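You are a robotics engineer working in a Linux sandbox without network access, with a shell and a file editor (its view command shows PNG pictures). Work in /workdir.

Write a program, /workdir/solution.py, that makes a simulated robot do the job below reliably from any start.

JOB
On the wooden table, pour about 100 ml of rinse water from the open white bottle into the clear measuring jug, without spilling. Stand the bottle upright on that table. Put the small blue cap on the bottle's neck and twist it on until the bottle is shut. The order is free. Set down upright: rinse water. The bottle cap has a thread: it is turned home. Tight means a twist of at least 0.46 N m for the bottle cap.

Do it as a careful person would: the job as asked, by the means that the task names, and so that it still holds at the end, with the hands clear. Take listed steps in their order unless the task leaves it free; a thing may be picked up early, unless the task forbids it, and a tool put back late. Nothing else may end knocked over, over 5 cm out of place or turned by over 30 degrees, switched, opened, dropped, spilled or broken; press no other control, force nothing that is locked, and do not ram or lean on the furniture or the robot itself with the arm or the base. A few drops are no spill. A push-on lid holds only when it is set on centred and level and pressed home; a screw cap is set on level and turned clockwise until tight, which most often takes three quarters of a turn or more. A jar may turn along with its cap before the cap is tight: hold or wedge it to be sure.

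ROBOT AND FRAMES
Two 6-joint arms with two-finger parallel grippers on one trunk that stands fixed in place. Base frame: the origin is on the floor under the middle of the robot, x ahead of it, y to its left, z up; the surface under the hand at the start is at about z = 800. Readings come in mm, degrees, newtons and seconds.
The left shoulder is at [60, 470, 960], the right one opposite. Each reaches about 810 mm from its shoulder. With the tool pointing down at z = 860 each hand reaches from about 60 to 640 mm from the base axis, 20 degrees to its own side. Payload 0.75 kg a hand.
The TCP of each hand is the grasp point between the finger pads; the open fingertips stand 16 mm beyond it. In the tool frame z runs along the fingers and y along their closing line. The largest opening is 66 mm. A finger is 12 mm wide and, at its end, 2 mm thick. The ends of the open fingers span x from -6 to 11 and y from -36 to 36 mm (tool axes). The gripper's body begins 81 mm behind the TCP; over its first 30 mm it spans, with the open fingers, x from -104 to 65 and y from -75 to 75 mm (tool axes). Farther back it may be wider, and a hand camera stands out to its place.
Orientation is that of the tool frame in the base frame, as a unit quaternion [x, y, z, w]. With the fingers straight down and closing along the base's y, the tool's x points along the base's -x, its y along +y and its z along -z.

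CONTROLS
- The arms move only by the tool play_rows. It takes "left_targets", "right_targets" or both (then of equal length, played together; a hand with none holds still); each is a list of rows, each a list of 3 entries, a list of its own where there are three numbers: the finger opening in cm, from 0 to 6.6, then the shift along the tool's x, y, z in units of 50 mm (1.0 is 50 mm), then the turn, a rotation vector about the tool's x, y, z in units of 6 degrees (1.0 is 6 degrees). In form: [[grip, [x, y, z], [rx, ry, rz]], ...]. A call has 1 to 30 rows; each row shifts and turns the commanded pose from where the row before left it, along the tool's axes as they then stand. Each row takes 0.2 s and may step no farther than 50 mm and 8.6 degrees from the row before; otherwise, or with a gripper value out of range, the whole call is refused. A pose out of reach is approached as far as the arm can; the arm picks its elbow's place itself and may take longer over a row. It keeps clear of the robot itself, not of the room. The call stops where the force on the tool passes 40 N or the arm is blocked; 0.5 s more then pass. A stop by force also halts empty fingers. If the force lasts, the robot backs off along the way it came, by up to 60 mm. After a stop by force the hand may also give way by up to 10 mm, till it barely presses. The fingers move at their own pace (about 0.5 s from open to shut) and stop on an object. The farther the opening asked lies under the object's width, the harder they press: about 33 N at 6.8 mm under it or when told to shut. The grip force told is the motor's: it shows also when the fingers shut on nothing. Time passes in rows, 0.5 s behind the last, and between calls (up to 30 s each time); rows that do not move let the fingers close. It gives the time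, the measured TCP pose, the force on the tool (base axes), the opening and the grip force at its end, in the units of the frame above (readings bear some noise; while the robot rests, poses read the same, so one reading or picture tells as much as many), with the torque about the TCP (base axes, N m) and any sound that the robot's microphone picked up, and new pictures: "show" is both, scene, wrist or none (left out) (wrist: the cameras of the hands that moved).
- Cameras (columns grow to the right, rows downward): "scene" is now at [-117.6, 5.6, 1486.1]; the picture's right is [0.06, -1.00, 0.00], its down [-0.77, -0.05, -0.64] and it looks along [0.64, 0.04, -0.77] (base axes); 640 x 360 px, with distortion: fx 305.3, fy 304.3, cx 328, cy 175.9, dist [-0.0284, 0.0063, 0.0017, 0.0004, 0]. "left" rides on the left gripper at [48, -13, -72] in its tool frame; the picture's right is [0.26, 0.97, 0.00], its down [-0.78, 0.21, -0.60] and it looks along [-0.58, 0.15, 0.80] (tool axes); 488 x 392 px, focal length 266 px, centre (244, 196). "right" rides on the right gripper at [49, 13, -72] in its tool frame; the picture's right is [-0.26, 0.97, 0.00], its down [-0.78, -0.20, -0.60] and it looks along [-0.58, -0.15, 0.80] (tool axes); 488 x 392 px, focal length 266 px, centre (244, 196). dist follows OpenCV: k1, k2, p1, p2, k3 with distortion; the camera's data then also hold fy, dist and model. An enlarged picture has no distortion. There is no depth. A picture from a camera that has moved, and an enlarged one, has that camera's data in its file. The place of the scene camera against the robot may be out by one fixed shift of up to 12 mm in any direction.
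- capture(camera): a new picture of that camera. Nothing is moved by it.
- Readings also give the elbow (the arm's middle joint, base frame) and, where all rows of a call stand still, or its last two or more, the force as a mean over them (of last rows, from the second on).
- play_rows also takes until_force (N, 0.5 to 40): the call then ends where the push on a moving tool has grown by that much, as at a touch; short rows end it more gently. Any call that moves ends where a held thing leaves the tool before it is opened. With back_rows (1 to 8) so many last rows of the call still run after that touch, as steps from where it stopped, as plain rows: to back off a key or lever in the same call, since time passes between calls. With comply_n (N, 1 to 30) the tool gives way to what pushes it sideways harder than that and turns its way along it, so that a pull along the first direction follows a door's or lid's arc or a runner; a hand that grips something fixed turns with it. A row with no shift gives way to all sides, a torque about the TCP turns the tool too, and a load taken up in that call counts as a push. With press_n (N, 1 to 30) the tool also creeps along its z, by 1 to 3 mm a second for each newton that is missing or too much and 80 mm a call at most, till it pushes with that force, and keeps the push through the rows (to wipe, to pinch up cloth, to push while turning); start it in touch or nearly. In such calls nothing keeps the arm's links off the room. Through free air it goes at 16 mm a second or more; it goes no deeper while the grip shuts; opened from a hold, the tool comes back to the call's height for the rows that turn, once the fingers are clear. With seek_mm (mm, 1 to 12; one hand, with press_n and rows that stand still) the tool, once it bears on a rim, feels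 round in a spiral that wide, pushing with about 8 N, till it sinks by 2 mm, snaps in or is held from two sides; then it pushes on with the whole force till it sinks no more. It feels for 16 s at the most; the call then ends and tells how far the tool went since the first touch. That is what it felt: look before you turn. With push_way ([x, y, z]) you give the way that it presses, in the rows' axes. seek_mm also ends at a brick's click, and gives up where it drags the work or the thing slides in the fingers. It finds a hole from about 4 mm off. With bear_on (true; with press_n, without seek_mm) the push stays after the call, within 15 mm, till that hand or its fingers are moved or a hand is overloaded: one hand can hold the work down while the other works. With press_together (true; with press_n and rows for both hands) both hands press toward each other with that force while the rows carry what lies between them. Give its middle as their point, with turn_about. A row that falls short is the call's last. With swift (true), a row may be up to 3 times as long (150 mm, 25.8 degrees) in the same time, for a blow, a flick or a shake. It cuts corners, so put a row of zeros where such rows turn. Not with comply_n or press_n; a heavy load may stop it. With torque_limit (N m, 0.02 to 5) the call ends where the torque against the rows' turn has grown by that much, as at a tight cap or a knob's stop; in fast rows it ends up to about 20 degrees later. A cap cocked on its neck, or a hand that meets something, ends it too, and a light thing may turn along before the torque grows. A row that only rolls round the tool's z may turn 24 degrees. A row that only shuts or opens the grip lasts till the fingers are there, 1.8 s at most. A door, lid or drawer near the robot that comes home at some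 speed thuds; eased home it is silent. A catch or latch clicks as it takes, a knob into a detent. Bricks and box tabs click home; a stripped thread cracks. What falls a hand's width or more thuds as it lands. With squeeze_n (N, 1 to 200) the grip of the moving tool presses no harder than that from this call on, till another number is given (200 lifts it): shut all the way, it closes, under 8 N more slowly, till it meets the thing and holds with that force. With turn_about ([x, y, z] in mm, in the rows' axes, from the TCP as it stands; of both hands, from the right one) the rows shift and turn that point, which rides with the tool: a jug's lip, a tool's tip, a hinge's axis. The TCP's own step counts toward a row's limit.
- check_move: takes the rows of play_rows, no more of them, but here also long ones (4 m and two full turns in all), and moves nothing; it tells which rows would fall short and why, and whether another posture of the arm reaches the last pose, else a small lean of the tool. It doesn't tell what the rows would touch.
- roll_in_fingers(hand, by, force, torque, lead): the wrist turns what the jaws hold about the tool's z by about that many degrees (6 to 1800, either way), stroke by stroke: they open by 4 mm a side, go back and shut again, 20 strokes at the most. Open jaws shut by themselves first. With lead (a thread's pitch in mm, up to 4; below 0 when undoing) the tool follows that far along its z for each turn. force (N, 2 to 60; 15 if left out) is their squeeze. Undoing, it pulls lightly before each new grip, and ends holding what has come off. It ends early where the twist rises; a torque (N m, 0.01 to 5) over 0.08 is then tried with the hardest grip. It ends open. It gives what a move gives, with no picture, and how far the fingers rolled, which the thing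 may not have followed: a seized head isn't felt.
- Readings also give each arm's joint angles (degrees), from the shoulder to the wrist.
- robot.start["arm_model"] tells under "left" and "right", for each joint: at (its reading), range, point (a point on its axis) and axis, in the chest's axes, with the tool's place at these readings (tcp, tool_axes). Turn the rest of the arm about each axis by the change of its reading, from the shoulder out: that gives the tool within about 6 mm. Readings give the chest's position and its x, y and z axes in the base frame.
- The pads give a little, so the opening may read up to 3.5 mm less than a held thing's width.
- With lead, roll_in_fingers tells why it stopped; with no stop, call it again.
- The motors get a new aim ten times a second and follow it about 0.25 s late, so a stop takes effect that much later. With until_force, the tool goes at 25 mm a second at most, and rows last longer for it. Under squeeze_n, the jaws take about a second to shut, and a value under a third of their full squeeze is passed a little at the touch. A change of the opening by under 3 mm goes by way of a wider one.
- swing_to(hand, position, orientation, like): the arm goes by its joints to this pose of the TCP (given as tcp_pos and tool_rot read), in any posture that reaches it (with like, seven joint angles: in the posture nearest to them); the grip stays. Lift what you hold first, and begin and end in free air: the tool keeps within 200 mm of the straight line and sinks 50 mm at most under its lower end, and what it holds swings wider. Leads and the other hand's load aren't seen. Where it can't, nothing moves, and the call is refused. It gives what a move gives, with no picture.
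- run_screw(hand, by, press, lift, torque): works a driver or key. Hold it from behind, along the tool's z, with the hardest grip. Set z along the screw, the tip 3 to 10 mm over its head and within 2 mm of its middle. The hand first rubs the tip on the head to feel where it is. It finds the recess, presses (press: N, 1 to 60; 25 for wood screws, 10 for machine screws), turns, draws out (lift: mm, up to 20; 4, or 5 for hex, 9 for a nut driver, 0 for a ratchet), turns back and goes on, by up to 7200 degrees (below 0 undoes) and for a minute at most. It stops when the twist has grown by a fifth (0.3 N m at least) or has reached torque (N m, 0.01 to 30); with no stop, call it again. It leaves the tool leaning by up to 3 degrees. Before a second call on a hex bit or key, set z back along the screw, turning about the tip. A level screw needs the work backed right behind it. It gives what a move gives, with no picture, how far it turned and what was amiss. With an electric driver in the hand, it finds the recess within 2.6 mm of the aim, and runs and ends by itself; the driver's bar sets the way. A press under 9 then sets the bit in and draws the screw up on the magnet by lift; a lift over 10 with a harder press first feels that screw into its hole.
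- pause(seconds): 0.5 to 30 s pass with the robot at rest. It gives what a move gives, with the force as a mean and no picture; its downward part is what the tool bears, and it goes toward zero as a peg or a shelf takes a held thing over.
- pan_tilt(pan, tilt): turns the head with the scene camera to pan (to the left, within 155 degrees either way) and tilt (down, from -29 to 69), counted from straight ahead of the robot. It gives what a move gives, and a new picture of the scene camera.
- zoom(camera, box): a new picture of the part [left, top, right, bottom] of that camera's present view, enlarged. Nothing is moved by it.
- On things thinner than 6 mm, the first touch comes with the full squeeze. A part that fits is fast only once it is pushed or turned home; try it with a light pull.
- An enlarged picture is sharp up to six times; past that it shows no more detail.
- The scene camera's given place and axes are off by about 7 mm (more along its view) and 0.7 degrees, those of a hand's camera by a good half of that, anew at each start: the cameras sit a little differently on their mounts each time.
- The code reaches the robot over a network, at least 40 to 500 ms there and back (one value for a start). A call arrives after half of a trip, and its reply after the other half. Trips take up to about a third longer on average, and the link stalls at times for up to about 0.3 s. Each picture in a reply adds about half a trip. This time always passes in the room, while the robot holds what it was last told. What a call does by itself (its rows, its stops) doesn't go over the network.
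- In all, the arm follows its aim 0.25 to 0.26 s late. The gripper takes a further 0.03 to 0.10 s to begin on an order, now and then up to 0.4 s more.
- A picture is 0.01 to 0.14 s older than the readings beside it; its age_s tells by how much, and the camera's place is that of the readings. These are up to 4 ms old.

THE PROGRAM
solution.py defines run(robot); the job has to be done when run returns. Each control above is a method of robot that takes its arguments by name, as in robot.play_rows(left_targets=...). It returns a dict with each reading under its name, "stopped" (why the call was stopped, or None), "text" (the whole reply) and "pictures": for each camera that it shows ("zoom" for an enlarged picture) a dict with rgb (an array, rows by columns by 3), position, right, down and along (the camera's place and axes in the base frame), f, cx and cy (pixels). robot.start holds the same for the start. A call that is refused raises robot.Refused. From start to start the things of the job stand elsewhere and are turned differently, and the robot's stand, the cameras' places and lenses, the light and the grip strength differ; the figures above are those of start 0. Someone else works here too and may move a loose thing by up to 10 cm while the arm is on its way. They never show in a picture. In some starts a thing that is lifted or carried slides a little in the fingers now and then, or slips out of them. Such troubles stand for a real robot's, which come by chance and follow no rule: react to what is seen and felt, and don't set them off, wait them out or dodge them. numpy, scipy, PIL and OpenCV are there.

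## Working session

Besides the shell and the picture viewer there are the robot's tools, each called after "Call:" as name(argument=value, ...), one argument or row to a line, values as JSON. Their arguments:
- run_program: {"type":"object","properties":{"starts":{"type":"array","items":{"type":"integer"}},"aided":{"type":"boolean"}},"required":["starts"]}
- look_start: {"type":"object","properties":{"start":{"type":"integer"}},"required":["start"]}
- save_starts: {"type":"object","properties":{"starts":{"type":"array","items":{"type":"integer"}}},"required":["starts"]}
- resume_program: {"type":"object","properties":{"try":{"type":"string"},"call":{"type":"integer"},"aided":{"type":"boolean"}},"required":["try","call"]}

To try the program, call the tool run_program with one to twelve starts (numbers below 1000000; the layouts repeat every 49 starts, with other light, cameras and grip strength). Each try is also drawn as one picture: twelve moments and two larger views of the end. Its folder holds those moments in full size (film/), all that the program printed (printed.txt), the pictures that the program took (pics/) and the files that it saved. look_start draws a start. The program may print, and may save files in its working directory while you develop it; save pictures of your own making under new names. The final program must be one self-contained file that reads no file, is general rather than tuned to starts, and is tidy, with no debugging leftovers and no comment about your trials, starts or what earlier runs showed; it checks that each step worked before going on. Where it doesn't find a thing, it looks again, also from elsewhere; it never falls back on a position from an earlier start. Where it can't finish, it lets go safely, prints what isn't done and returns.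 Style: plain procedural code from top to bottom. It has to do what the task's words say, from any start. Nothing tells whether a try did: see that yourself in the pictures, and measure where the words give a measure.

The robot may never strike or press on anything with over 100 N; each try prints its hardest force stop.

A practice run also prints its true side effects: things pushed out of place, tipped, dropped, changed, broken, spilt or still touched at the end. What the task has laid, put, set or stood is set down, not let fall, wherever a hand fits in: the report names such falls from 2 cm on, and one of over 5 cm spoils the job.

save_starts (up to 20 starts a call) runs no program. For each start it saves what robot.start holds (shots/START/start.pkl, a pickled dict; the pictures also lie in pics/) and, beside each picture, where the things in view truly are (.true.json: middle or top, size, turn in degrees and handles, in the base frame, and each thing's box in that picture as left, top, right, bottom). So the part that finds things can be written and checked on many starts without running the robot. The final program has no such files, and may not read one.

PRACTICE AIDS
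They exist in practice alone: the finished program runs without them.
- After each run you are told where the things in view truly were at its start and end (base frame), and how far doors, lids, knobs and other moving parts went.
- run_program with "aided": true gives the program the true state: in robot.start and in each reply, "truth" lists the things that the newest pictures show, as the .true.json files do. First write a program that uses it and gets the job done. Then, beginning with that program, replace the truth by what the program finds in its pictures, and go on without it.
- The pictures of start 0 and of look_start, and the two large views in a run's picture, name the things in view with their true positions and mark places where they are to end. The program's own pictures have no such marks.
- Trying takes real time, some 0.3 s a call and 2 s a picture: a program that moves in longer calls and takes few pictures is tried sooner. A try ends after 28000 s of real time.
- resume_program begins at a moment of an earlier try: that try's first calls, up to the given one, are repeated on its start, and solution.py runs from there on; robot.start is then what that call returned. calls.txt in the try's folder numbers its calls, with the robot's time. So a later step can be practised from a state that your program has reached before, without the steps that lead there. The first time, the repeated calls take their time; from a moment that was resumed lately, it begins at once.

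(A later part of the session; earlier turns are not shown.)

Call:
run_program(
  starts=[1,2,3,18,24,34],
)

```text
start 1: the program ran to its end; ended at 669 s after 377 calls; force stops 3, the hardest at 40 N; side effects: none; picture: runs/030_start1/film.png
truly, at the start (base frame, mm): rinse water bottle middle [568.0, 61.0, 894.0], turned 11.0 degrees; measuring jug middle [705.0, -197.0, 872.0], turned 45.0 degrees; ring stand top [900.0, 50.0, 800.0], turned -90.0 degrees; bottle cap middle [470.0, 180.0, 808.0], turned -90.0 degrees
truly, at the end (base frame, mm): rinse water bottle middle [394.0, 88.0, 894.0], turned 43.0 degrees; measuring jug middle [705.0, -197.0, 872.0], turned 45.0 degrees; ring stand top [900.0, 50.0, 800.0], turned -90.0 degrees; bottle cap middle [470.0, 180.0, 808.0], turned -90.0 degrees
 88.9 986.3] [ 0.1 -0.   0.5]
  settled right 4 [-1.   0.3 -0.  -0.2 -0.3  0.3] [-0.29 -0.55  0.52 -0.52  0.22 -0.04]
  settled right 4 [ 0.5 -0.2  0.5 -0.1 -0.  -0.3] [-0.29 -0.95  0.45 -0.07 -0.23  0.12]
gripped right 41.3 31.1 588.2
  travel right [  0. -12.  80.   0. 100.   0.] [10]
  confirm bottle scene 0.73 [397.1  87.6 800. ]
  confirm jug scene 0.8 [ 698.  -203.7  800. ]
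  confirm cap scene 0.87 [473.2 180.5 800. ]
cap plan 0.842671960189374 (1.0, 88.84384478506902, 0) (0.4935401971000568, 99.98856460875157) left 600.5
  travel right [ 44.  23.  84. 106.  48.  67.] [10]
  confirm jug scene 0.78 [ 698.  -203.6  800. ]
  sight bottle right 1.0 [398.   89.7 987.3] [ 0.9  2.1 -0.7]
  settled right 0 [-0.1 -1.7  1.3  0.2 -0.2 -0.2] [-0.07 -0.34  0.36  0.21 -0.23 -0.01]
  sight bottle right 1.0 [396.9  89.5 985.7] [-1.1 -0.2 -1.6]
  settled right 0 [ 0.4 -0.9 -0.5 -0.  -0.2  0.1] [-0.22 -0.32  0.41  0.01 -0.03 -0.11]
  sight bottle right 1.0 [397.   89.4 986.1] [ 0.1 -0.1  0.4]
  settled right 3 [ 0.5 -0.6 -0.   0.  -0.1  0. ] [-0.33 -0.57  0.36 -0.17  0.24  0.  ]
  settled right 3 [ 0.4  0.4  0.8  0.  -0.2  0. ] [-0.29 -0.27  0.37 -0.26 -0.23  0.12]
gripped right 54.5 32.9 621.0
  travel left [ 35.  13.  75.  -0.  92. 135.] [10]
  sight cap left 0.0 [473.2 180.5 800. ] [0. 0. 0.]
  travel left [  0. -12.  80.   0. 100.   0.] [10]
  travel right [  0. -12.  80.   0. 100.   0.] [10]
  confirm bottle scene 0.74 [397.1  87.5 800. ]
  confirm jug scene 0.76 [ 698.  -203.6  800. ]
  confirm cap scene 0.82 [473.3 180.5 800. ]
cap plan 0.8422349721497226 (1.0, 88.84494238814113, 0) (0.4966075419680199, 99.98924292853161) left 642.0
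  travel right [ 44.  23.  84. 106.  48.  67.] [10]
  confirm jug scene 0.8 [ 698.  -203.6  800. ]
  sight bottle right 1.0 [396.9  89.5 986.6] [-0.2  2.  -1.4]
  settled right 0 [ 1.1 -1.2  2.2  0.2 -0.2 -0.1] [-0.09 -0.16 -0.11 -0.15 -0.33  0.1 ]
  sight bottle right 1.0 [396.5  89.4 985.8] [-0.4 -0.1 -0.8]
  settled right 0 [ 0.5 -0.6 -0.7 -0.1  0.3 -0.1] [-0.21 -0.2   0.05 -0.19 -0.33  0.35]
  sight bottle right 1.0 [396.5  89.5 986.1] [-0.   0.   0.3]
  settled right 1 [ 0.1 -0.1 -1.1  0.1 -0.   0.1] [-0.18 -0.08  0.   -0.2  -0.18  0.27]
  settled right 1 [ 0.1  0.   1.   0.4 -0.3  0. ] [-0.24 -0.05 -0.03  0.04  0.2  -0.12]
gripped right 50.2 31.7 658.1
  travel left [ 35.  13.  75.  -0.  92. 135.] [10]
  sight cap left 0.0 [473.3 180.5 800. ] [0. 0. 0.]
Not done: the cap could not be put on the neck
cpu 97 wall 1439 calls 377

start 2: the program ran to its end; ended at 1232 s after 696 calls; force stops 0; side effects: spilled 38 ml or g; something was spilt; picture: runs/030_start2/film.png
truly, at the start (base frame, mm): rinse water bottle middle [347.0, 49.0, 894.0], turned 135.0 degrees; measuring jug middle [423.0, -134.0, 872.0], turned 52.0 degrees; ring stand top [950.0, 150.0, 800.0], turned -90.0 degrees
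truly, at the end (base frame, mm): rinse water bottle middle [378.0, 95.0, 894.0], turned 134.0 degrees; measuring jug middle [423.0, -134.0, 872.0], turned 52.0 degrees; ring stand top [950.0, 150.0, 800.0], turned -90.0 degrees; bottle cap middle [520.0, 280.0, 808.0], turned -90.0 degrees
7]
  sight bottle right 0.98 [385.4  91.  984. ] [-0.8 -0.7 -3.4]
  settled right 4 [ 0.7 -0.1 -0.5  0.   0.4 -0.1] [-0.11 -0.76  0.72 -0.5   0.35  0.87]
  sight bottle right 1.0 [385.1  90.8 983.8] [-0.3 -0.1 -0.2]
  settled right 2 [-0.7  0.5  0.2  0.1  0.   0.2] [ 0.01 -0.51  0.72 -0.34  0.56  0.9 ]
  settled right 4 [ 1.2 -1.1  0.2  0.   0.1 -0.2] [-0.2  -0.95  0.62 -0.3   0.49  0.87]
gripped right 38.3 30.9 1122.9
  travel right [  0. -12.  80.   0. 100.   0.] [10]
  confirm bottle scene 0.69 [388.5  93.2 800. ]
  confirm jug scene 0.81 [ 424.9 -142.   800. ]
  confirm cap scene 0.89 [530.9 282.3 800. ]
cap plan 1.0 (1.0, 29.747209227970842, 0) (1.0, 113.26951277695369) left 1137.6
  travel right [  75.   23.   84. -106.   48.  -67.] [10]
  confirm jug scene 0.22 [ 437.7 -155.5  800. ]
  sight bottle right 1.0 [386.2  93.4 986.5] [-2.3  0.2 -1.5]
  settled right 1 [-0.5 -0.2  0.1  0.2 -0.1  0.3] [-0.24 -0.76  0.87 -1.04  0.6   1.5 ]
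  sight bottle right 0.96 [386.4  94.7 984.2] [ 0.2  1.3 -2.3]
  settled right 3 [-0.6  0.8  0.8  0.3  0.2  0.2] [-0.07 -1.23  0.95 -0.45  0.43  0.96]
  sight bottle right 0.96 [386.1  94.1 983.7] [-0.2 -0.5 -0.5]
  settled right 2 [ 0.1  0.1 -1.1  0.3  0.2 -0.1] [ 0.01 -0.87  1.02 -0.12  0.66  0.75]
  settled right 3 [ 0.4 -0.1  0.1  0.1 -0.1 -0. ] [-0.16 -0.89  0.83 -0.83  0.77  1.21]
gripped right 44.1 27.5 1171.6
  travel right [  0. -12.  80.   0. 100.   0.] [10]
  confirm bottle scene 0.75 [389.2  95.4 800. ]
  confirm jug scene 0.83 [ 424.9 -142.   800. ]
  confirm cap scene 0.91 [530.9 282.3 800. ]
cap plan 1.0 (1.0, 29.787758079730715, 0) (1.0, 113.27040398947497) left 1186.6
  travel right [  75.   24.   83. -106.   47.  -67.] [10]
  confirm jug scene 0.18 [ 412.4 -130.4  800. ]
  sight bottle right 1.0 [387.7  96.5 987. ] [-1.6  1.1 -1. ]
  settled right 0 [ 1.8 -1.3 -0.5 -0.  -0.  -0.4] [-0.07 -0.72  0.69 -0.57  0.65  0.67]
  sight bottle right 0.98 [386.7  96.6 984.1] [-0.9  0.1 -2.9]
  settled right 3 [ 0.2 -0.5 -0.1  0.3  0.3 -0.2] [-0.14 -0.68  0.72 -0.49  0.65  1.14]
  sight bottle right 1.0 [386.7  96.3 983.6] [-0.  -0.3 -0.5]
  settled right 2 [-0.5  0.  -0.1 -0.3  0.   0.1] [-0.02 -0.51  0.83 -0.22  0.54  0.67]
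  settled right 4 [ 0.6 -0.5  0.2 -0.2  0.1 -0.3] [-0.08 -0.95  0.6  -0.    0.62  0.29]
gripped right 51.3 30.9 1220.4
  travel left [ 22.  13.  75.  -0.  92. 135.] [10]
  sight cap left 0.0 [530.9 282.3 800. ] [0. 0. 0.]
Not done: the cap could not be put on the neck
cpu 202 wall 2785 calls 696

start 3: the program ran to its end; ended at 487 s after 276 calls; force stops 1, the hardest at 40 N; side effects: none; picture: runs/030_start3/film.png
truly, at the start (base frame, mm): rinse water bottle middle [418.0, -10.0, 894.0], turned 25.0 degrees; measuring jug middle [433.0, -254.0, 872.0], turned 154.0 degrees; ring stand top [900.0, 50.0, 800.0], turned -90.0 degrees; bottle cap middle [470.0, 180.0, 808.0], turned -90.0 degrees
truly, at the end (base frame, mm): rinse water bottle middle [396.0, 82.0, 894.0], turned 3.0 degrees; measuring jug middle [433.0, -254.0, 872.0], turned 154.0 degrees; ring stand top [900.0, 50.0, 800.0], turned -90.0 degrees; bottle cap middle [396.0, 82.0, 984.0], turned 88.0 degrees
1 44.3 [ 389.9   79.3 1000.5] 959.2 
  twist 24.0 0.09 [-0.26, 0.23, 0.06] 36.1 44.3 [ 390.    79.3 1000.3] 958.9 
  twist 36.0 0.07 [-0.27, 0.13, -0.01] 36.1 44.3 [ 389.8   79.4 1000.2] 958.9 
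  twist 48.0 0.1 [-0.19, 0.1, -0.05] 36.1 44.3 [ 389.6   79.6 1000.1] 959.0 
  twist 60.0 0.09 [-0.22, 0.07, -0.01] 36.1 44.3 [ 389.5   79.7 1000.1] 959.3 
  twist 72.0 0.09 [-0.19, 0.21, -0.02] 36.1 44.3 [ 389.7   79.9 1000. ] 959.3 
  twist 84.0 0.09 [-0.15, 0.06, -0.01] 36.1 44.3 [389.6  80.2 999.9] 959.4 
  twist 96.0 0.1 [-0.14, 0.08, -0.04] 36.1 44.3 [390.1  80.5 999.8] 959.3 
  twist 108.0 0.07 [-0.17, 0.08, 0.01] 36.1 44.3 [390.3  80.7 999.7] 959.3 
  twist 120.0 0.07 [-0.11, 0.14, 0.02] 36.1 44.3 [390.6  81.  999.7] 959.4 
  twist 132.0 0.1 [-0.1, 0.07, 0.03] 36.1 44.3 [390.6  81.2 999.6] 959.3 
  twist 144.0 0.1 [-0.04, 0.14, 0.01] 36.1 44.3 [390.9  81.5 999.5] 959.4 
  twist 156.0 0.07 [-0.05, 0.14, 0.04] 36.1 44.3 [391.   82.  999.3] 959.4 
  twist 168.0 0.03 [-0.06, 0.14, 0.02] 36.1 44.3 [391.4  82.1 999.2] 959.4 
  twist 180.0 0.06 [0.0, 0.22, 0.02] 36.1 44.3 [391.9  82.1 999.3] 959.4 
  twist 192.0 0.1 [0.04, 0.22, -0.08] 36.1 44.3 [392.2  82.1 999.2] 959.4 
  twist 204.0 0.06 [0.05, 0.13, -0.07] 36.1 44.3 [392.4  82.1 999.1] 959.4 
  twist 216.0 0.07 [0.05, 0.11, -0.05] 36.1 44.3 [392.4  82.2 999. ] 959.6 
  twist 228.0 0.05 [0.02, 0.23, -0.03] 36.1 44.3 [392.7  82.2 998.6] 959.6 
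  twist 240.0 0.08 [0.04, 0.07, -0.12] 36.1 44.3 [392.6  82.2 998.5] 959.8 
  twist 252.0 0.39 [0.03, 0.26, -0.36] 36.1 44.3 [392.7  82.  998.3] 959.7 
  twist 257.0 0.59 [0.01, 0.13, -0.49] 36.1 44.3 [392.4  82.2 998.3] 959.7 
  twist 262.0 0.73 [-0.04, 0.11, -0.57] 36.1 44.3 [392.7  81.9 998.2] 959.7 
  twist 267.0 0.73 [-0.07, 0.22, -0.43] 36.1 44.1 [392.8  82.2 998.2] 960.1 
  twist 272.0 0.61 [0.13, 0.08, -0.68] 36.1 42.5 [393.1  82.2 998.3] 961.2 
  twist 277.0 0.76 [0.07, 0.11, -0.71] 36.1 42.1 [393.4  82.  998.4] 961.9 
  twist 282.0 0.69 [0.12, -0.28, -0.7] 36.1 40.9 [393.8  82.4 998.4] 962.7 
  twist 287.0 0.97 [0.13, -0.29, -0.88] 36.1 40.9 [393.9  82.1 998.4] 962.7 
  cap in hand 0.58 [ 0.1 -0.8 19. ] lean [0.5 0.4] pivot [ 0.3 -0.5] 36.1 457.0
twisted 0.9686315686413594 287.0
  travel left [  0. -12.  80.   0. 100.   0.] [10]
  travel right [  0. -12.  80.   0. 100.   0.] [10]
  confirm bottle scene 0.89 [394.4  83.3 800. ]
final 0.63 [ 0.4  0.2 -1. ] [0.1 0.6]
Done: about 95 ml poured, the bottle stands upright and its cap is tight.
cpu 97 wall 1287 calls 276

start 18: the program ran to its end; ended at 991 s after 556 calls; force stops 4, the hardest at 40 N; side effects: none; picture: runs/030_start18/film.png
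truly, at the start (base frame, mm): rinse water bottle middle [562.0, 71.0, 894.0], turned -119.0 degrees; measuring jug middle [568.0, -130.0, 872.0], turned 107.0 degrees; ring stand top [1000.0, 50.0, 800.0], turned -90.0 degrees
truly, at the end (base frame, mm): rinse water bottle middle [513.0, 4.0, 894.0], turned -58.0 degrees; measuring jug middle [568.0, -130.0, 872.0], turned 107.0 degrees; ring stand top [1000.0, 50.0, 800.0], turned -90.0 degrees; bottle cap middle [539.0, 198.0, 808.0], turned -91.0 degrees
right 1.0 [ 0.3  0.1 -0.7 -0.  -0.2] slide -0.4 opening 30.6 885.1
  in hand right 1.0 [ 0.1  0.  -0.1  0.  -0.1] slide -0.2 opening 30.6 886.9
watchers [-0.71, -0.4, -0.89, -0.72, 0.07, -0.73, -1, -1.5]
  travel left [ 40. -15. 105.   0.  85. -25.] [10]
  in hand right 1.0 [-0.  -0.   0.   0.1  0. ] slide -0.3 opening 30.6 891.2
  confirm jug scene 0.57 [ 572.8 -143.9  800. ]
  confirm jug left 0.51 [ 576.  -141.4  800. ]
  travel left [  0. -12.  80.   0. 100.   0.] [10]
  settled right 1 [-0.6  1.5 -0.7  0.3  0.2  0.3] [-0.04 -1.   -0.1  -0.37  0.1  -0.04]
  down 6 6.8
  down 11 6.8
  down 16 6.6
  down 21 6.5
  travel right [  0. -12.  80.   0. 100.   0.] [10]
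  confirm bottle scene 0.81 [515.7   4.  800. ]
  confirm jug scene 0.93 [ 573.1 -144.   800. ]
pour plan 0.989494938700714 right (1.0, 16.12695165478697, 0) (1.0, 22.429988434358563, 0, array([512.05132341,   3.89543295, 800.        ]), -1) 928.8
  travel right [  61.   24.   82. -106.   47.  -68.] [10]
  confirm jug scene 0.42 [ 571.7 -139.3  800. ]
  confirm jug right 0.24 [ 573.5 -139.1  800. ]
  sight bottle right 1.0 [515.9   3.9 988.6] [ 0.2 -0.1  0.6]
  settled right 0 [-0.7 -0.1 -1.6 -0.2  0.2  0.4] [-0.15 -0.48  0.15  0.18 -0.42 -0.21]
  sight bottle right 0.98 [515.2   4.2 987.4] [-0.7  0.3 -1.3]
  settled right 2 [ 0.2 -0.5 -0.2 -0.1  0.1 -0.3] [-0.11 -0.58  0.29  0.49 -0.18 -0.46]
  sight bottle right 1.0 [515.3   4.2 987.3] [ 0.1  0.  -0. ]
  settled right 0 [ 0.3 -0.5 -0.3 -0.1  0.1 -0.3] [-0.11 -0.58  0.29  0.49 -0.18 -0.46]
  settled right 0 [ 0.3 -0.5 -0.3 -0.1  0.1 -0.3] [-0.11 -0.58  0.29  0.49 -0.18 -0.46]
gripped right 29.8 29.2 956.3
  confirm jug scene 0.81 [ 573.1 -144.   800. ]
  in hand right 1.0 [-0.3  0.7 -0.2 -0.1  0.1] slide 0.2 opening 29.8 956.3
  lift [-0.1 -1.6  8.5]
  lift [-0.7  0.2 29.2]
  in hand right 1.0 [ 0.   0.  -0.6 -0.  -0. ] slide 0.8 opening 29.8 961.4
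  in hand right 1.0 [ 0.1  0.  -0.1 -0.1 -0.1] slide 0.9 opening 29.8 963.3
watchers [-0.7, -0.4, -0.89, -0.72, 0.07, -0.73, -1, -1.45]
  travel left [ 40. -15. 105.   0.  85. -25.] [10]
  in hand right 1.0 [ 0.   0.  -0.1 -0.1 -0. ] slide 1.0 opening 29.8 967.5
  confirm jug scene 0.6 [ 573.1 -143.8  800. ]
  confirm jug left 0.53 [ 574.7 -142.1  800. ]
  travel left [  0. -12.  80.   0. 100.   0.] [10]
  settled right 1 [ 0.1  0.9 -2.  -0.1 -0.   0.2] [-0.12 -0.93  0.21 -0.61 -0.14 -0.17]
  down 6 -0.6
  down 11 -0.6
Not done: the bottle could not be brought over the jug
cpu 163 wall 1521 calls 556

start 24: the program ran to its end; ended at 1004 s after 530 calls; force stops 4, the hardest at 40 N; side effects: none; picture: runs/030_start24/film.png
truly, at the start (base frame, mm): rinse water bottle middle [672.0, 144.0, 894.0], turned -173.0 degrees; measuring jug middle [545.0, -217.0, 872.0], turned -120.0 degrees; ring stand top [900.0, 50.0, 800.0], turned -90.0 degrees; bottle cap middle [470.0, 180.0, 808.0], turned -90.0 degrees
truly, at the end (base frame, mm): rinse water bottle middle [385.0, 82.0, 894.0], turned -166.0 degrees; measuring jug middle [545.0, -217.0, 872.0], turned -120.0 degrees; ring stand top [900.0, 50.0, 800.0], turned -90.0 degrees; bottle cap middle [470.0, 180.0, 808.0], turned -90.0 degrees
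  0.4  0.3 -0.2  0.2  0.3] [-0.22 -0.84  0.83 -0.57 -0.09  0.98]
  settled right 1 [-0.8  0.3  0.3 -0.1 -0.  -0.1] [-0.07 -0.95  1.13 -0.28 -0.19  0.68]
gripped right 50.7 27.3 901.4
  travel left [ 35.  14.  74.  -0.  92. 135.] [10]
  sight cap left 0.0 [475.2 176.  800. ] [0. 0. 0.]
  travel left [  0. -12.  80.   0. 100.   0.] [10]
  travel right [  0. -12.  80.   0. 100.   0.] [10]
  confirm bottle scene 0.8 [387.9  77.7 800. ]
  confirm jug scene 0.8 [ 554.8 -208.3  800. ]
  confirm cap scene 0.86 [475.2 176.  800. ]
cap plan 0.7609797218936961 (1.0, 89.09039976218645, 0) (0.8853267941649686, 99.695714284558) left 923.5
  travel right [ 44.  21.  88. 107.  48.  65.] [10]
  confirm jug scene 0.8 [ 554.9 -208.3  800. ]
  sight bottle right 1.0 [389.7  77.3 987.7] [ 1.8 -0.3 -0.3]
  settled right 0 [-0.1 -1.2 -1.   0.2  0.5 -0.4] [-0.06 -0.72  0.71  0.1  -0.27  0.78]
  sight bottle right 0.98 [389.3  76.6 987.8] [-0.4 -0.7  0. ]
  settled right 3 [-0.1 -0.3 -0.8  0.   0.1 -0. ] [-0.16 -1.36  1.03  0.18 -0.04  0.4 ]
  sight bottle right 0.96 [388.9  76.6 988. ] [-0.4 -0.   0.2]
  settled right 3 [ 0.6  0.4 -0.6 -0.2  0.1 -0.2] [-0.14 -1.32  1.47 -0.3  -0.02  0.67]
  settled right 2 [ 0.2  0.4 -1.1  0.1  0.1 -0.1] [-0.05 -1.    1.35  0.24  0.11  0.14]
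gripped right 50.2 28.4 949.6
  travel left [ 35.  14.  74.  -0.  92. 135.] [10]
  sight cap left 0.0 [475.2 176.  800. ] [0. 0. 0.]
  travel left [  0. -12.  80.   0. 100.   0.] [10]
  travel right [  0. -12.  80.   0. 100.   0.] [10]
  confirm bottle scene 0.84 [388.   77.9 800. ]
  confirm jug scene 0.81 [ 554.8 -208.2  800. ]
  confirm cap scene 0.88 [475.2 176.  800. ]
cap plan 0.7680929102684456 (1.0, 89.09564328679654, 0) (0.878347448663943, 99.69563867450304) left 971.6
  travel right [ 44.  21.  88. 107.  48.  65.] [10]
  confirm jug scene 0.83 [ 554.8 -208.2  800. ]
  sight bottle right 1.0 [390.   77.5 987.6] [ 2.1 -0.4 -0.4]
  settled right 0 [-0.4 -2.9  0.  -0.1  0.1 -0.1] [-0.16 -1.01  0.93 -0.46 -0.16  1.17]
  sight bottle right 0.95 [389.2  77.  987.6] [-0.9 -0.6  0. ]
  settled right 0 [ 0.7 -0.2 -0.8  0.1 -0.2 -0.3] [-0.14 -1.09  1.22  0.07 -0.2   0.51]
  sight bottle right 0.95 [389.   76.7 988.3] [-0.2 -0.3  0.6]
  settled right 3 [ 0.7  0.1 -0.2 -0.2  0.3 -0.3] [-0.2  -0.95  0.78 -0.33 -0.41  0.98]
  settled right 4 [-1.  -0.4  1.4  0.  -0.1  0.1] [-0.12 -1.4   1.28 -0.23 -0.12  0.69]
gripped right 46.5 27.9 997.6
Not done: the cap could not be put on the neck
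cpu 122 wall 1938 calls 530

start 34: the program ran to its end; ended at 879 s after 474 calls; force stops 0; side effects: none; picture: runs/030_start34/film.png
truly, at the start (base frame, mm): rinse water bottle middle [639.0, 313.0, 894.0], turned 39.0 degrees; measuring jug middle [698.0, 129.0, 872.0], turned -53.0 degrees; ring stand top [850.0, 250.0, 800.0], turned -90.0 degrees; bottle cap middle [420.0, 380.0, 808.0], turned -90.0 degrees
truly, at the end (base frame, mm): rinse water bottle middle [419.0, 127.0, 894.0], turned 35.0 degrees; measuring jug middle [698.0, 129.0, 872.0], turned -53.0 degrees; ring stand top [850.0, 250.0, 800.0], turned -90.0 degrees; bottle cap middle [420.0, 380.0, 808.0], turned -90.0 degrees
6 [419.9 124.2 800. ]
  confirm jug scene 0.76 [699.7 139.5 800. ]
  confirm cap scene 0.86 [421.8 377.4 800. ]
cap plan 0.764955803707463 (0.764955803707463, 38.799183312472344, 0) (1.0, 120.64240576888871) left 768.2
  travel right [  69.   26.   79. -114.   33.  -62.] [10]
  confirm jug scene 0.18 [709.8 151.5 800. ]
  confirm jug left 0.36 [694.2 133.  800. ]
  confirm jug right 0.4 [696.5 140.6 800. ]
  confirm jug scene 0.15 [1156.5  424.4  800. ]
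  confirm jug scene 0.49 [506.6 142.6 800. ]
  confirm jug scene 0.47 [506.6 142.6 800. ]
  confirm jug scene 0.5 [506.6 142.6 800. ]
  confirm jug scene 0.49 [442.8 129.6 800. ]
  sight bottle right 0.65 [422.4 127.5 989.3] [2.6 3.4 1.3]
  settled right 1 [-1.8 -0.   1.4  0.2 -0.2 -0.3] [ 0.22 -1.26 -0.37  0.46  0.28  0.07]
  sight bottle right 1.0 [419.1 125.8 989.7] [-3.3 -1.8  0.4]
  settled right 7 [ 0.1  0.3 -1.  -0.1  0.  -0.2] [ 0.07 -1.53  0.18  0.66  0.24 -0.11]
  sight bottle right 1.0 [418.9 125.8 989.9] [-0.2  0.   0.2]
  settled right 2 [ 0.3 -0.2  0.2  0.2  0.1 -0.1] [ 0.11 -1.39  0.14  0.61 -0.13  0.11]
  settled right 2 [-0.5  0.1 -0.5  0.1  0.1 -0.1] [ 0.17 -0.89  0.05  0.84  0.02 -0.24]
gripped right 53.6 30.4 809.4
  travel left [ 14. -12. 106.  -0.  87. 135.] [10]
  sight cap left 0.0 [421.8 377.4 800. ] [0. 0. 0.]
  travel left [  0. -12.  80.   0. 100.   0.] [10]
  travel right [  0. -12.  80.   0. 100.   0.] [10]
  confirm bottle scene 0.79 [419.9 124.1 800. ]
  confirm jug scene 0.73 [699.8 139.2 800. ]
  confirm cap scene 0.84 [421.8 377.4 800. ]
cap plan 0.7649817597243088 (0.7649817597243088, 78.79076370391661, 0) (1.0, 120.64261039973152) left 835.0
  travel right [ 49.  26.  79. 114.  33.  62.] [10]
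  confirm jug scene 0.69 [699.8 139.8 800. ]
  sight bottle right 0.96 [419.4 125.8 988.6] [-0.5  1.7  0.6]
  settled right 2 [-0.1 -0.9 -1.8 -0.3  0.4 -0. ] [-0.08 -1.29  1.    0.97  0.22 -0.39]
  sight bottle right 0.98 [419.  125.7 989.4] [-0.4 -0.1  0.9]
  settled right 5 [ 0.6  0.1  0.5 -0.1 -0.1 -0.2] [ 0.12 -1.74  0.72  1.44  0.32 -0.89]
  sight bottle right 1.0 [418.8 125.4 989.5] [-0.2 -0.3  0.1]
  settled right 4 [ 1.5  0.   2.5  0.3 -0.1 -0.2] [ 0.01 -1.69  0.4   1.21  0.45 -0.54]
  settled right 2 [-0.2  0.   0.6  0.1 -0.1 -0. ] [ 0.17 -1.27  0.3   1.05  0.42 -0.28]
gripped right 53.4 30.0 866.4
  travel left [ 14. -12. 106.  -0.  87. 135.] [10]
  sight cap left 0.0 [421.8 377.4 800. ] [0. 0. 0.]
Not done: the cap could not be put on the neck
cpu 134 wall 1826 calls 474
```

```bash
cd /workdir/runs; head -120 030_start3/printed.txt | cut -c1-330
```

```text
  travel left [  0. -12.  80.   0. 100.   0.] [10]
  travel right [  0. -12.  80.   0. 100.   0.] [10]
  travel left [ 17.  18.  45.   0. 100. -95.] [10]
  travel left [16. 28. 42. 65. 78. 95.] [10]
  travel left [ 15. -19. 116.  89.  42.  65.] [10]
  travel left [ 40. -15. 105.   0.  85.  -5.] [10]
  travel left [  65.  -28.  118.  -85.   36. -105.] [10]
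  travel left [  66.   28.   38.  -76.   84. -115.] [10]
  travel left [62. 16. 46.  4. 96. 75.] [10]
  travel left [  0. -12.  80.   0. 100.   0.] [10]
  travel right [ 17.  18.  45.   0. 100. -95.] [10]
  travel right [16. 28. 42. 65. 78. 95.] [10]
  travel right [ 15. -19. 116.  89.  42.  65.] [10]
  travel right [ 40. -15. 105.   0.  85.  -5.] [10]
  travel right [  65.  -28.  118.  -85.   36. -105.] [10]
  travel right [  66.   28.   38.  -76.   84. -115.] [10]
  travel right [62. 16. 46.  4. 96. 65.] [10]
  travel right [  0. -12.  80.   0. 100.   0.] [10]
calibrated 0.22 [ 0.03 -0.91 -0.32  2.58 -0.51 12.01] [ 0.74  0.13 -0.28 -2.91  1.69 -1.5 ] [ 2.65  0.27 -0.24 -7.33  0.46 -2.59]
CHECKPOINT calibrated call 57 clock 171.0 cpu 64 wall 269
  confirm bottle scene 0.94 [416.6 -10.  800. ]
  confirm jug scene 0.97 [ 443.7 -261.6  800. ]
  confirm cap scene 0.88 [466.5 182.4 800. ]
  confirm bottle scene 0.93 [416.6 -10.  800. ]
  confirm jug scene 0.97 [ 443.7 -261.6  800. ]
pour plan 0.9938152963293583 right (1.0, 22.2186520427749, 0) (1.0, 18.507829840389835, 0, array([ 392.91052032, -109.87515446,  800.        ]), -1) 171.0
  travel right [  70.   11.  102. -110.   52.  -60.] [10]
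  confirm jug scene 0.21 [ 457.  -273.6  800. ]
  sight bottle right 0.72 [418.2 -10.7 989.3] [ 1.6 -0.7  1.3]
  settled right 0 [ 0.1  0.6  0.3  0.1 -0.5  0. ] [-0.03 -0.43 -0.08 -0.18  0.17  0.2 ]
  sight bottle right 1.0 [415.3 -11.7 993. ] [-2.9 -1.   3.8]
  settled right 1 [0.2 0.6 0.6 0.4 0.5 0.2] [ 0.12 -0.57  0.05 -0.01 -0.22  0.21]
  sight bottle right 0.98 [415.2 -11.5 992.8] [-0.1  0.2 -0.2]
  settled right 0 [0.1 0.8 0.4 0.4 0.5 0.2] [ 0.12 -0.57  0.05 -0.01 -0.22  0.21]
  settled right 0 [0.1 0.8 0.4 0.4 0.5 0.2] [ 0.12 -0.57  0.05 -0.01 -0.22  0.21]
gripped right 29.8 32.9 200.7
  confirm jug scene 0.71 [ 443.8 -261.6  800. ]
  in hand right 0.94 [ 0.2 -0.5  0.9  0.2 -0. ] slide -0.9 opening 29.8 200.7
  lift [-0.7 -0.9 13.6]
  lift [-1.5  0.4 28.9]
  in hand right 0.97 [ 0.3  0.2 -0.7  0.2 -0.1] slide -0.2 opening 29.8 204.8
  in hand right 1.0 [ 0.1 -0.1 -0.1  0.2 -0.1] slide -0.1 opening 29.8 207.4
watchers [-1.87, 0.89, 0.67, -0.5, -0.17, -0.78, -1, -1.07]
  travel left [  17.   18.   45.    0.  100. -105.] [10]
  in hand right 0.97 [ 0.3  0.1 -0.3  0.2 -0.2] slide 0.2 opening 29.8 212.7
  confirm jug scene 0.58 [ 443.7 -262.3  800. ]
  confirm jug left 0.99 [ 442.9 -260.8  800. ]
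  settled right 1 [ 0.8  1.8 -0.6  0.4  0.   0.1] [ 0.07 -0.49 -0.63 -0.08  0.59  1.5 ]
  in hand right 1.0 [-0.2  1.3 -1.2 -0.1  0.1] slide 1.4 opening 29.8 219.4
  confirm jug scene 0.39 [ 443. -262.  800.]
  confirm jug left 0.99 [ 445.1 -260.1  800. ]
  tilted 79.5 79.36 [ -7.9  25.4 231.7] 222.4
  level left 0.97 [ 443.8 -260.2  800. ] 16.2 0.069 229.9
  level left 0.97 [ 443.7 -260.9  800. ] 15.4 0.066 232.1
SHOT [namespace(tilt=79.5, ml=15.802500000000002)]
  in hand right 1.0 [-0.1 -0.   0.2 -0.1  0. ] slide 1.2 opening 29.8 232.1
  confirm jug scene 0.39 [ 443.5 -261.8  800. ]
  confirm jug left 0.97 [ 443.8 -260.8  800. ]
  tilted 83.18 83.08 [ -7.6  23.7 232.9] 235.9
  level left 0.8 [ 444.  -259.6  800. ] 86.7 0.088 243.5
  level left 0.75 [ 443.8 -259.4  800. ] 86.7 0.089 245.8
SHOT [namespace(tilt=79.5, ml=15.802500000000002), namespace(tilt=83.18150219298245, ml=86.73)]
  in hand right 1.0 [-0.2 -0.1  0.2 -0.1  0.1] slide 1.0 opening 29.8 245.8
  confirm jug scene 0.33 [ 453.9 -251.   800. ]
  confirm jug left 0.84 [ 443.6 -259.4  800. ]
  tilted 82.11 81.75 [ -7.2  23.6 232.2] 249.4
  level left 0.82 [ 444.  -259.9  800. ] 86.7 0.088 257.0
  level left 0.86 [ 443.9 -260.1  800. ] 87.5 0.088 259.3
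SHOT [namespace(tilt=79.5, ml=15.802500000000002), namespace(tilt=83.18150219298245, ml=86.73), namespace(tilt=82.10973684210525, ml=87.0975)]
  in hand right 1.0 [ 0.  -0.  -0.  -0.1 -0. ] slide 1.0 opening 29.8 259.3
  confirm jug scene 0.33 [ 445.9 -263.3  800. ]
  confirm jug left 0.82 [ 444.2 -260.2  800. ]
  tilted 83.17 83.07 [ -7.6  22.2 231.9] 263.2
  level left 0.77 [ 444.4 -258.3  800. ] 90.4 0.09 270.8
  level left 0.88 [ 444.3 -258.3  800. ] 91.1 0.09 273.1
SHOT [namespace(tilt=79.5, ml=15.802500000000002), namespace(tilt=83.18150219298245, ml=86.73), namespace(tilt=82.10973684210525, ml=87.0975), namespace(tilt=83.17366228070175, ml=90.77250000000001)]
  in hand right 0.93 [-0.  -0.   0.  -0.1  0. ] slide 1.0 opening 29.8 273.1
  confirm jug scene 0.38 [ 452.2 -251.9  800. ]
  confirm jug left 0.8 [ 444.3 -258.4  800. ]
  tilted 83.83 83.26 [ -6.5  24.6 232.3] 276.9
  level left 0.88 [ 444. -258.  800.] 94.8 0.092 284.5
  level left 0.84 [ 444. -258.  800.] 94.8 0.092 286.8
SHOT [namespace(tilt=79.5, ml=15.802500000000002), namespace(tilt=83.18150219298245, ml=86.73), namespace(tilt=82.10973684210525, ml=87.0975), namespace(tilt=83.17366228070175, ml=90.77250000000001), namespace(tilt=83.82979166666667, ml=94.815)]
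  travel left [  0. -12.  80.   0. 100.   0.] [10]
stand 0.997832421335579 (1.0, 19.80837703904239, 0, array([380.,  80., 800.]))
  in hand right 1.0 [-0.1  0.   0.  -0.1  0. ] slide 0.9 opening 29.8 296.4
  in hand right 1.0 [-0.  -0.1  0.  -0.2 -0. ] slide 0.9 opening 29.8 303.4
  in hand right 1.0 [ 0.  -0.   0.  -0.1 -0. ] slide 0.9 opening 29.8 306.0
  settled right 1 [-0.6 -0.   0.9  0.5  0.3  0.4] [ 0.1  -1.37  0.3  -0.48  0.07  0.56]
  down 6 6.6
  down 11 6.4
  down 16 6.4
  down 21 6.5
CHECKPOINT poured call 163 clock 324.0 cpu 82 wall 890
  travel right [  0. -12.  80.   0. 100.   0.] [10]
  confirm bottle scene 0.92 [387.   79.2 800. ]
  confirm jug scene 0.65 [ 442.8 -261.5  800. ]
  confirm cap scene 0.88 [466.5 182.4 800. ]
cap plan 0.8543449461493691 (1.0, 29.23000273563632, 0) (0.8994451470889402, 9.723864211747866) left 332.2
  travel right [  75.   21.   87. -107.   48.  -65.] [10]
  confirm jug scene 0.26 [ 447.  -262.5  800. ]
  confirm jug scene 0.53 [464.5  91.8 800. ]
  sight bottle right 0.54 [389.3  78.  988.9] [ 2.3 -1.3  0.9]
  settled right 0 [ 1.2 -1.1  1.6  0.1  0.  -0.4] [-0.04 -0.67 -0.12  0.18 -0.07 -0.23]
  sight bottle right 0.96 [385.6  76.6 994.3] [-3.8 -1.3  5.4]
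  settled right 1 [-0.9 -0.1 -0.6  0.1 -0.1 -0. ] [ 0.25 -0.67  0.3   0.19  0.33 -0.07]
  sight bottle right 0.98 [385.8  76.8 994.4] [0.3 0.2 0.1]
  settled right 1 [ 0.4  0.8 -0.   0.1 -0.2 -0.1] [ 0.25 -0.4   0.04  0.12  0.53  0.01]
  settled right 4 [ 0.3 -0.5  1.   0.3  0.2 -0.1] [-0.14 -1.22  0.31 -0.41 -0.12  0.57]
gripped right 52.5 32.7 362.0
  travel left [35. 11. 77. -0. 91. 45.] [10]
  sight cap left 0.89 [466.  181.1 799.8] [-0.5 -1.3 -0.2]
  confirm jug scene 0.83 [ 446.7 -263.1  800. ]
  settled left 2 [ 0.5 -0.1 -1.2  0.2 -0.1  0.3] [ 0.06 -0.83  0.26 -0.77 -0.08  0.59]
  sight cap left 0.94 [465.9 181.2 801.6] [-0.1  0.1  1.8]
  settled left 3 [ 0.8  0.4  0.4  0.1 -0.   0.4] [ 0.07 -0.68  0.14 -0.84 -0.02  0.69]
  sight cap left 0.92 [465.3 181.6 801.9] [-0.6  0.4  0.3]
  settled left 2 [ 0.1 -0.4 -0.7 -0.2 -0.1  0. ] [ 0.08 -0.54  0.4  -0.73 -0.32  0.31]
cap gripped 36.1 379.6
  cap in hand 0.85 [-0.4 -0.8 19.8] lean [ 0.7 -0.4] pivot [ 0.1 -1. ] 36.1 381.8
```

```bash
cd /workdir/runs; for s in 1 2 18 24 34; do echo == $s; grep -E "SHOT|tilted|level|watchers|STOPPED|SOUND|CHECK|gripped|pour plan|^move|^stand|fetch" 030_start$s/printed.txt | cut -c1-200 | head -42; done
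```

```text
== 1
CHECKPOINT calibrated call 57 clock 167.1 cpu 62 wall 255
pour plan 0.5366025231769138 right (0.5396998958693559, 66.09833934118518, 0) (0.8638260680386367, 62.654900441736046, 0, array([ 556.37904993, -130.00418004,  800.        ]), -1) 167.1
gripped right 30.1 33.5 192.2
STOPPED right clock: 202.2
STOPPED right clock: 203.6
watchers [-0.65, 1, 1, 1, 1, 0.01, -0.62, -0.56]
STOPPED right clock: 209.9
  tilted 79.5 79.05 [-21.6  11.5 230.3] 217.4
  level left 0.97 [ 699.5 -202.4  800. ] 10.3 0.058 224.8
  level left 0.97 [ 699.5 -202.4  800. ] 9.6 0.06 227.1
SHOT [namespace(tilt=79.5, ml=9.9225)]
  tilted 83.36 82.9 [-22.5  11.1 234.2] 231.0
  level left 0.89 [ 699.4 -202.5  800. ] 59.5 0.108 238.6
  level left 0.84 [ 699.5 -202.7  800. ] 59.5 0.108 240.9
SHOT [namespace(tilt=79.5, ml=9.9225), namespace(tilt=83.36202850877193, ml=59.53500000000001)]
  tilted 85.21 84.17 [-23.6  12.2 241.8] 244.5
  level left 0.89 [ 699.8 -202.9  800. ] 88.2 0.107 252.4
  level left 0.93 [ 700.  -202.9  800. ] 88.2 0.11 254.7
SHOT [namespace(tilt=79.5, ml=9.9225), namespace(tilt=83.36202850877193, ml=59.53500000000001), namespace(tilt=85.21092105263158, ml=88.2)]
  tilted 85.31 84.86 [-24.5  12.5 237.6] 258.2
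  level left 0.93 [ 699.5 -202.3  800. ] 101.4 0.111 266.0
  level left 0.89 [ 699.6 -202.3  800. ] 101.4 0.109 268.3
SHOT [namespace(tilt=79.5, ml=9.9225), namespace(tilt=83.36202850877193, ml=59.53500000000001), namespace(tilt=85.21092105263158, ml=88.2), namespace(tilt=85.31418859649122, ml=101.43)]
stand 0.954744205671156 (1.0, 89.8083770390424, 0, array([380.,  80., 800.]))
CHECKPOINT poured call 153 clock 306.1 cpu 81 wall 848
gripped right 53.7 31.8 334.7
gripped right 46.8 33.0 375.8
gripped right 50.5 30.6 408.8
gripped right 45.7 32.9 454.4
gripped right 47.3 29.4 485.2
gripped right 41.1 29.8 517.3
gripped right 48.0 30.0 551.3
gripped right 41.3 31.1 588.2
gripped right 54.5 32.9 621.0
gripped right 50.2 31.7 658.1
== 2
CHECKPOINT calibrated call 55 clock 175.2 cpu 67 wall 295
pour plan 0.9970223983030347 right (1.0, 10.15121970095364, 0) (1.0, 11.937780719132782, 0, array([392.20410123,  14.73964828, 800.        ]), -1) 175.2
gripped right 30.2 33.1 203.5
pour plan 0.9933191916713937 right (1.0, 15.945384023320457, 0) (1.0, 11.93689902615668, 0, array([392.10651013,  14.64015756, 800.        ]), -1) 223.1
gripped right 30.5 33.1 246.7
STOPPED right clock: 250.1
pour plan 0.9938863437585767 right (1.0, 5.60597446398679, 0) (1.0, 1.9377807191327818, 0, array([419.88972695,  18.10850179, 800.        ]), -1) 263.9
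gripped right 30.2 33.5 286.5
watchers [-1.98, -0.71, -0.56, -0.74, 0.08, -0.34, -1, -1.81]
pour plan 0.7991006694428857 right (0.9, 12.61227863696849, 15) (0.8, 11.937780719132789, 15, array([392.20410123,  14.73964828, 800.        ]), -1) 333.1
gripped right 31.4 33.2 353.4
watchers [-1.49, 0.25, 0.36, -0.79, -0.74, -0.68, -1, 0.04]
  tilted 79.5 78.97 [ -3.7  24.3 233.4] 379.8
  level left 0.65 [ 427.4 -142.6  800. ] 10.3 0.031 387.4
  level left 0.61 [ 426.  -145.2  800. ] -20.6 0.026 390.0
  level left 0.67 [ 426.2 -142.   800. ] 6.6 0.03 392.4
  level left 0.6 [ 426.7 -141.7  800. ] 8.8 0.029 395.0
  level left 0.63 [ 426.6 -145.2  800. ] -20.6 0.024 397.5
  level left 0.63 [ 426.8 -145.3  800. ] -20.6 0.024 399.9
SHOT [namespace(tilt=79.5, ml=-20.58)]
pour plan 0.9953283937849272 right (1.0, 4.740744448176478, 0) (1.0, 1.9377807191327818, 0, array([419.88972695,  18.10850179, 800.        ]), -1) 432.9
gripped right 30.2 33.3 458.8
watchers [-1.97, -0.71, -0.56, -0.74, 0.08, -0.34, -1, -1.82]
STOPPED right clock: 471.4
pour plan 0.9751190818271861 right (1.0, 26.866331622821107, 0) (1.0, 11.937780719132782, 0, array([392.20410123,  14.73964828, 800.        ]), -1) 496.9
gripped right 30.3 32.8 532.9
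watchers [-1.38, 0.25, 0.35, -0.79, -0.74, -0.68, -1, -1.06]
pour plan 0.9951211458128297 right (1.0, 4.865093231434969, 0) (1.0, 1.9377807191327818, 0, array([419.88972695,  18.10850179, 800.        ]), -1) 587.7
gripped right 30.9 32.6 614.5
watchers [-1.98, -0.71, -0.56, -0.74, 0.08, -0.34, -1, -1.81]
  tilted 83.67 83.01 [ -1.4  21.8 235.2] 636.4
  level left 0.78 [ 425.2 -140.9  800. ] 39.0 0.127 644.2
  level left 0.8 [ 425.2 -140.7  800. ] 39.0 0.128 646.7
SHOT [namespace(tilt=79.5, ml=-20.58), namespace(tilt=83.66666666666667, ml=38.955000000000005)]
  tilted 86.01 85.33 [ -1.1  26.  231.9] 651.4
  level left 0.84 [ 425.5 -141.1  800. ] 76.4 0.133 659.5
  level left 0.82 [ 425.4 -140.8  800. ] 76.4 0.134 661.9
SHOT [namespace(tilt=79.5, ml=-20.58), namespace(tilt=83.66666666666667, ml=38.955000000000005), namespace(tilt=86.00550438596491, ml=76.44)]
  tilted 86.82 86.25 [  0.3  26.1 230.3] 666.7
  level left 0.85 [ 425.6 -140.5  800. ] 97.0 0.132 674.7
  level left 0.85 [ 425.6 -140.2  800. ] 96.3 0.134 677.2
SHOT [namespace(tilt=79.5, ml=-20.58), namespace(tilt=83.66666666666667, ml=38.955000000000005), namespace(tilt=86.00550438596491, ml=76.44), namespace(tilt=86.81798245614036, ml=96.6525)]
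== 18
CHECKPOINT calibrated call 55 clock 176.9 cpu 64 wall 267
fetch 0.9396271976734738 -29.590890611495066 15 left [540. 200. 855.]
cap gripped 36.7 206.2
pour plan 0.5375462759939714 right (0.5417190742080553, 27.051717754321054, 0) (1.0, 22.429988434358563, 0, array([512.05132341,   3.89543295, 800.        ]), -1) 226.0
gripped right 30.2 28.8 246.8
STOPPED right clock: 257.5
STOPPED right clock: 259.0
STOPPED right clock: 260.9
watchers [-0.71, -0.41, -0.89, -0.72, 0.07, -0.73, -1, -1.4]
STOPPED right clock: 274.9
pour plan 0.9899009299936199 right (1.0, 16.37054643053049, 0) (1.0, 22.429988434358563, 0, array([512.05132341,   3.89543295, 800.        ]), -1) 298.0
gripped right 30.0 28.4 325.4
pour plan 0.990416410867859 right (1.0, 16.679834955073964, 0) (1.0, 22.429988434358563, 0, array([512.05132341,   3.89543295, 800.        ]), -1) 344.9
gripped right 29.8 29.5 372.3
STOPPED right clock: 377.7
pour plan 0.9901343201419954 right (1.0, 16.51058051955581, 0) (1.0, 22.429988434358563, 0, array([512.05132341,   3.89543295, 800.        ]), -1) 392.1
gripped right 30.3 28.7 419.4
watchers [-0.7, -0.4, -0.89, -0.72, 0.07, -0.73, -1, -1.49]
pour plan 0.9897738757941096 right (1.0, 16.294313910824336, 0) (1.0, 22.429988434358563, 0, array([512.05132341,   3.89543295, 800.        ]), -1) 462.2
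gripped right 30.1 28.8 488.4
watchers [-0.7, -0.41, -0.89, -0.72, 0.07, -0.73, -1, -1.47]
pour plan 0.9901033179514239 right (1.0, 16.49197920521292, 0) (1.0, 22.429988434358563, 0, array([512.05132341,   3.89543295, 800.        ]), -1) 531.1
gripped right 30.7 29.1 557.6
watchers [-0.69, -0.4, -0.89, -0.72, 0.07, -0.73, -1, -1.52]
pour plan 0.9894978753411716 right (1.0, 16.12871363906153, 0) (1.0, 22.429988434358563, 0, array([512.05132341,   3.89543295, 800.        ]), -1) 600.1
gripped right 30.2 28.7 626.4
watchers [-0.7, -0.41, -0.89, -0.72, 0.07, -0.73, -1, -1.53]
pour plan 0.9896191485934905 right (1.0, 16.20147759045286, 0) (1.0, 22.429988434358563, 0, array([512.05132341,   3.89543295, 800.        ]), -1) 668.9
gripped right 30.2 29.4 695.6
watchers [-0.71, -0.4, -0.89, -0.72, 0.07, -0.73, -1, -1.45]
pour plan 0.9898264686633578 right (1.0, 16.325869632373234, 0) (1.0, 22.429988434358563, 0, array([512.05132341,   3.89543295, 800.        ]), -1) 738.0
gripped right 30.0 29.1 763.1
pour plan 0.9899715899905169 right (1.0, 16.412942428668707, 0) (1.0, 22.429988434358563, 0, array([512.05132341,   3.89543295, 800.        ]), -1) 782.9
gripped right 30.2 28.9 810.6
watchers [-0.7, -0.4, -0.89, -0.72, 0.07, -0.73, -1, -1.46]
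pour plan 0.9893068801224632 right (1.0, 16.01411650783644, 0) (1.0, 22.429988434358563, 0, array([512.05132341,   3.89543295, 800.        ]), -1) 853.4
gripped right 30.6 29.7 879.9
watchers [-0.71, -0.4, -0.89, -0.72, 0.07, -0.73, -1, -1.5]
pour plan 0.989494938700714 right (1.0, 16.12695165478697, 0) (1.0, 22.429988434358563, 0, array([512.05132341,   3.89543295, 800.        ]), -1) 928.8
gripped right 29.8 29.2 956.3
watchers [-0.7, -0.4, -0.89, -0.72, 0.07, -0.73, -1, -1.45]
== 24
CHECKPOINT calibrated call 57 clock 180.9 cpu 65 wall 286
pour plan 0.0 left None None 180.9
move 0.769902078589157 left (0.7808396978280122, 1.9192669218381404, 15) (0.7747758180847584, -1.8550425353019833, 15, array([540.,  40., 800.]))
gripped left 30.2 30.3 244.6
pour plan 0.7139246383946501 right (0.7243272014713554, 26.447887794529443, 0) (1.0, 17.83087350410308, 0, array([506.90667039, -55.88567482, 800.        ]), -1) 281.4
gripped right 30.4 29.8 305.3
STOPPED right clock: 314.7
STOPPED right clock: 316.2
STOPPED right clock: 318.1
watchers [-0.8, -0.6, -0.8, -0.68, 0.19, -0.69, -1.1, -0.66]
STOPPED right clock: 334.2
pour plan 0.9919595104241201 right (1.0, 12.993274406969242, 0) (1.0, 17.817568152497138, 0, array([506.84204248, -56.07430159, 800.        ]), -1) 358.2
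gripped right 30.5 29.8 381.8
watchers [-0.78, -0.61, -0.8, -0.68, 0.19, -0.69, -1.1, -0.68]
pour plan 0.9921424502530933 right (1.0, 12.532098000641135, 0) (1.0, 7.817568152497138, 0, array([534.0369038 , -49.88701112, 800.        ]), -1) 424.0
gripped right 30.6 29.5 449.6
watchers [-1.03, -0.95, -0.89, -0.79, 1, 0.09, -1, -1.29]
  tilted 79.5 79.24 [ -2.5  23.5 232.2] 471.2
  level left 0.76 [ 556.2 -206.8  800. ] 8.8 0.06 479.1
  level left 0.82 [ 555.8 -205.9  800. ] 11.0 0.057 481.9
SHOT [namespace(tilt=79.5, ml=9.922500000000003)]
  tilted 83.36 83.21 [ -3.2  25.5 232.2] 487.1
  level left 0.89 [ 555.2 -205.   800. ] 88.2 0.109 495.2
  level left 0.79 [ 556.  -206.3  800. ] 88.9 0.107 498.0
SHOT [namespace(tilt=79.5, ml=9.922500000000003), namespace(tilt=83.36202850877193, ml=88.5675)]
  tilted 81.9 81.75 [ -3.2  24.3 230.8] 502.1
  level left 0.86 [ 555.5 -207.   800. ] 88.9 0.106 510.2
  level left 0.84 [ 555.5 -206.6  800. ] 88.9 0.109 512.9
SHOT [namespace(tilt=79.5, ml=9.922500000000003), namespace(tilt=83.36202850877193, ml=88.5675), namespace(tilt=81.90019736842106, ml=88.935)]
  tilted 82.81 82.38 [ -3.5  24.4 226.7] 517.3
  level left 0.8 [ 555.6 -206.4  800. ] 88.9 0.108 525.5
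  level left 0.86 [ 555.4 -206.4  800. ] 88.2 0.106 528.2
SHOT [namespace(tilt=79.5, ml=9.922500000000003), namespace(tilt=83.36202850877193, ml=88.5675), namespace(tilt=81.90019736842106, ml=88.935), namespace(tilt=82.81099780701756, ml=88.5675)]
  tilted 83.76 83.23 [ -3.   25.3 230.3] 532.6
  level left 0.8 [ 555.1 -205.5  800. ] 101.4 0.104 540.9
  level left 0.88 [ 554.9 -205.2  800. ] 100.7 0.103 543.6
SHOT [namespace(tilt=79.5, ml=9.922500000000003), namespace(tilt=83.36202850877193, ml=88.5675), namespace(tilt=81.90019736842106, ml=88.935), namespace(tilt=82.81099780701756, ml=88.5675), namespace(
stand 0.9800153185224246 (1.0, 19.80837703904239, 0, array([380.,  80., 800.]))
CHECKPOINT poured call 304 clock 578.1 cpu 106 wall 1331
gripped right 48.2 28.9 606.9
gripped right 52.3 29.3 649.9
gripped right 51.4 29.6 700.5
== 34
CHECKPOINT calibrated call 56 clock 171.2 cpu 61 wall 267
pour plan 0.7908187571438873 left (1.0, 4.59569601101432, 0) (0.794116046783395, 2.1044054852554055, 0, array([682.22471245, 297.39209173, 800.        ]), -1) 171.2
gripped left 30.1 29.6 202.1
watchers [0.32, 1, 1, 1, 1, 1, 1, 1]
  tilted 79.5 78.89 [ -1.   24.1 231.5] 223.5
  level right 0.91 [689.7 134.8 800. ] 30.9 0.081 231.2
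  level right 0.95 [689.8 136.1 800. ] 33.1 0.081 233.8
SHOT [namespace(tilt=79.5, ml=31.972500000000004)]
  tilted 82.69 82.12 [ -1.1  25.5 233.3] 237.4
  level right 0.84 [687.8 135.2 800. ] 77.9 0.075 245.4
  level right 0.84 [687.9 135.3 800. ] 77.9 0.075 247.9
SHOT [namespace(tilt=79.5, ml=31.972500000000004), namespace(tilt=82.6850548245614, ml=77.91000000000001)]
  tilted 83.12 82.19 [ -2.9  25.9 243.4] 251.9
  level right 0.87 [687.9 135.8 800. ] 89.7 0.078 259.8
  level right 0.82 [688.1 135.8 800. ] 89.7 0.077 262.2
SHOT [namespace(tilt=79.5, ml=31.972500000000004), namespace(tilt=82.6850548245614, ml=77.91000000000001), namespace(tilt=83.11552631578948, ml=89.67)]
  tilted 83.62 83.01 [ -0.1  25.4 228.7] 266.1
  level right 0.91 [688.8 135.7 800. ] 102.9 0.08 274.0
  level right 0.85 [688.8 135.8 800. ] 103.6 0.079 276.5
SHOT [namespace(tilt=79.5, ml=31.972500000000004), namespace(tilt=82.6850548245614, ml=77.91000000000001), namespace(tilt=83.11552631578948, ml=89.67), namespace(tilt=83.61530701754386, ml=103.2675)]
stand 0.7215352968446183 (0.7261402056828452, 5.909380449199141, 0, array([380., 160., 800.]))
CHECKPOINT poured call 140 clock 312.2 cpu 76 wall 850
move 0.771326090780381 left (1.0, 28.343682812395006, 0) (0.7746010437776565, 25.80692945510237, 0, array([420., 120., 800.]))
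gripped left 30.4 29.8 348.1
gripped right 52.7 30.1 410.8
gripped right 54.3 30.0 467.3
gripped right 53.1 29.6 517.2
gripped right 52.9 29.8 564.3
gripped right 51.1 29.1 610.6
gripped right 52.6 30.1 678.9
gripped right 49.6 30.3 742.8
gripped right 53.6 30.4 809.4
gripped right 53.4 30.0 866.4
```

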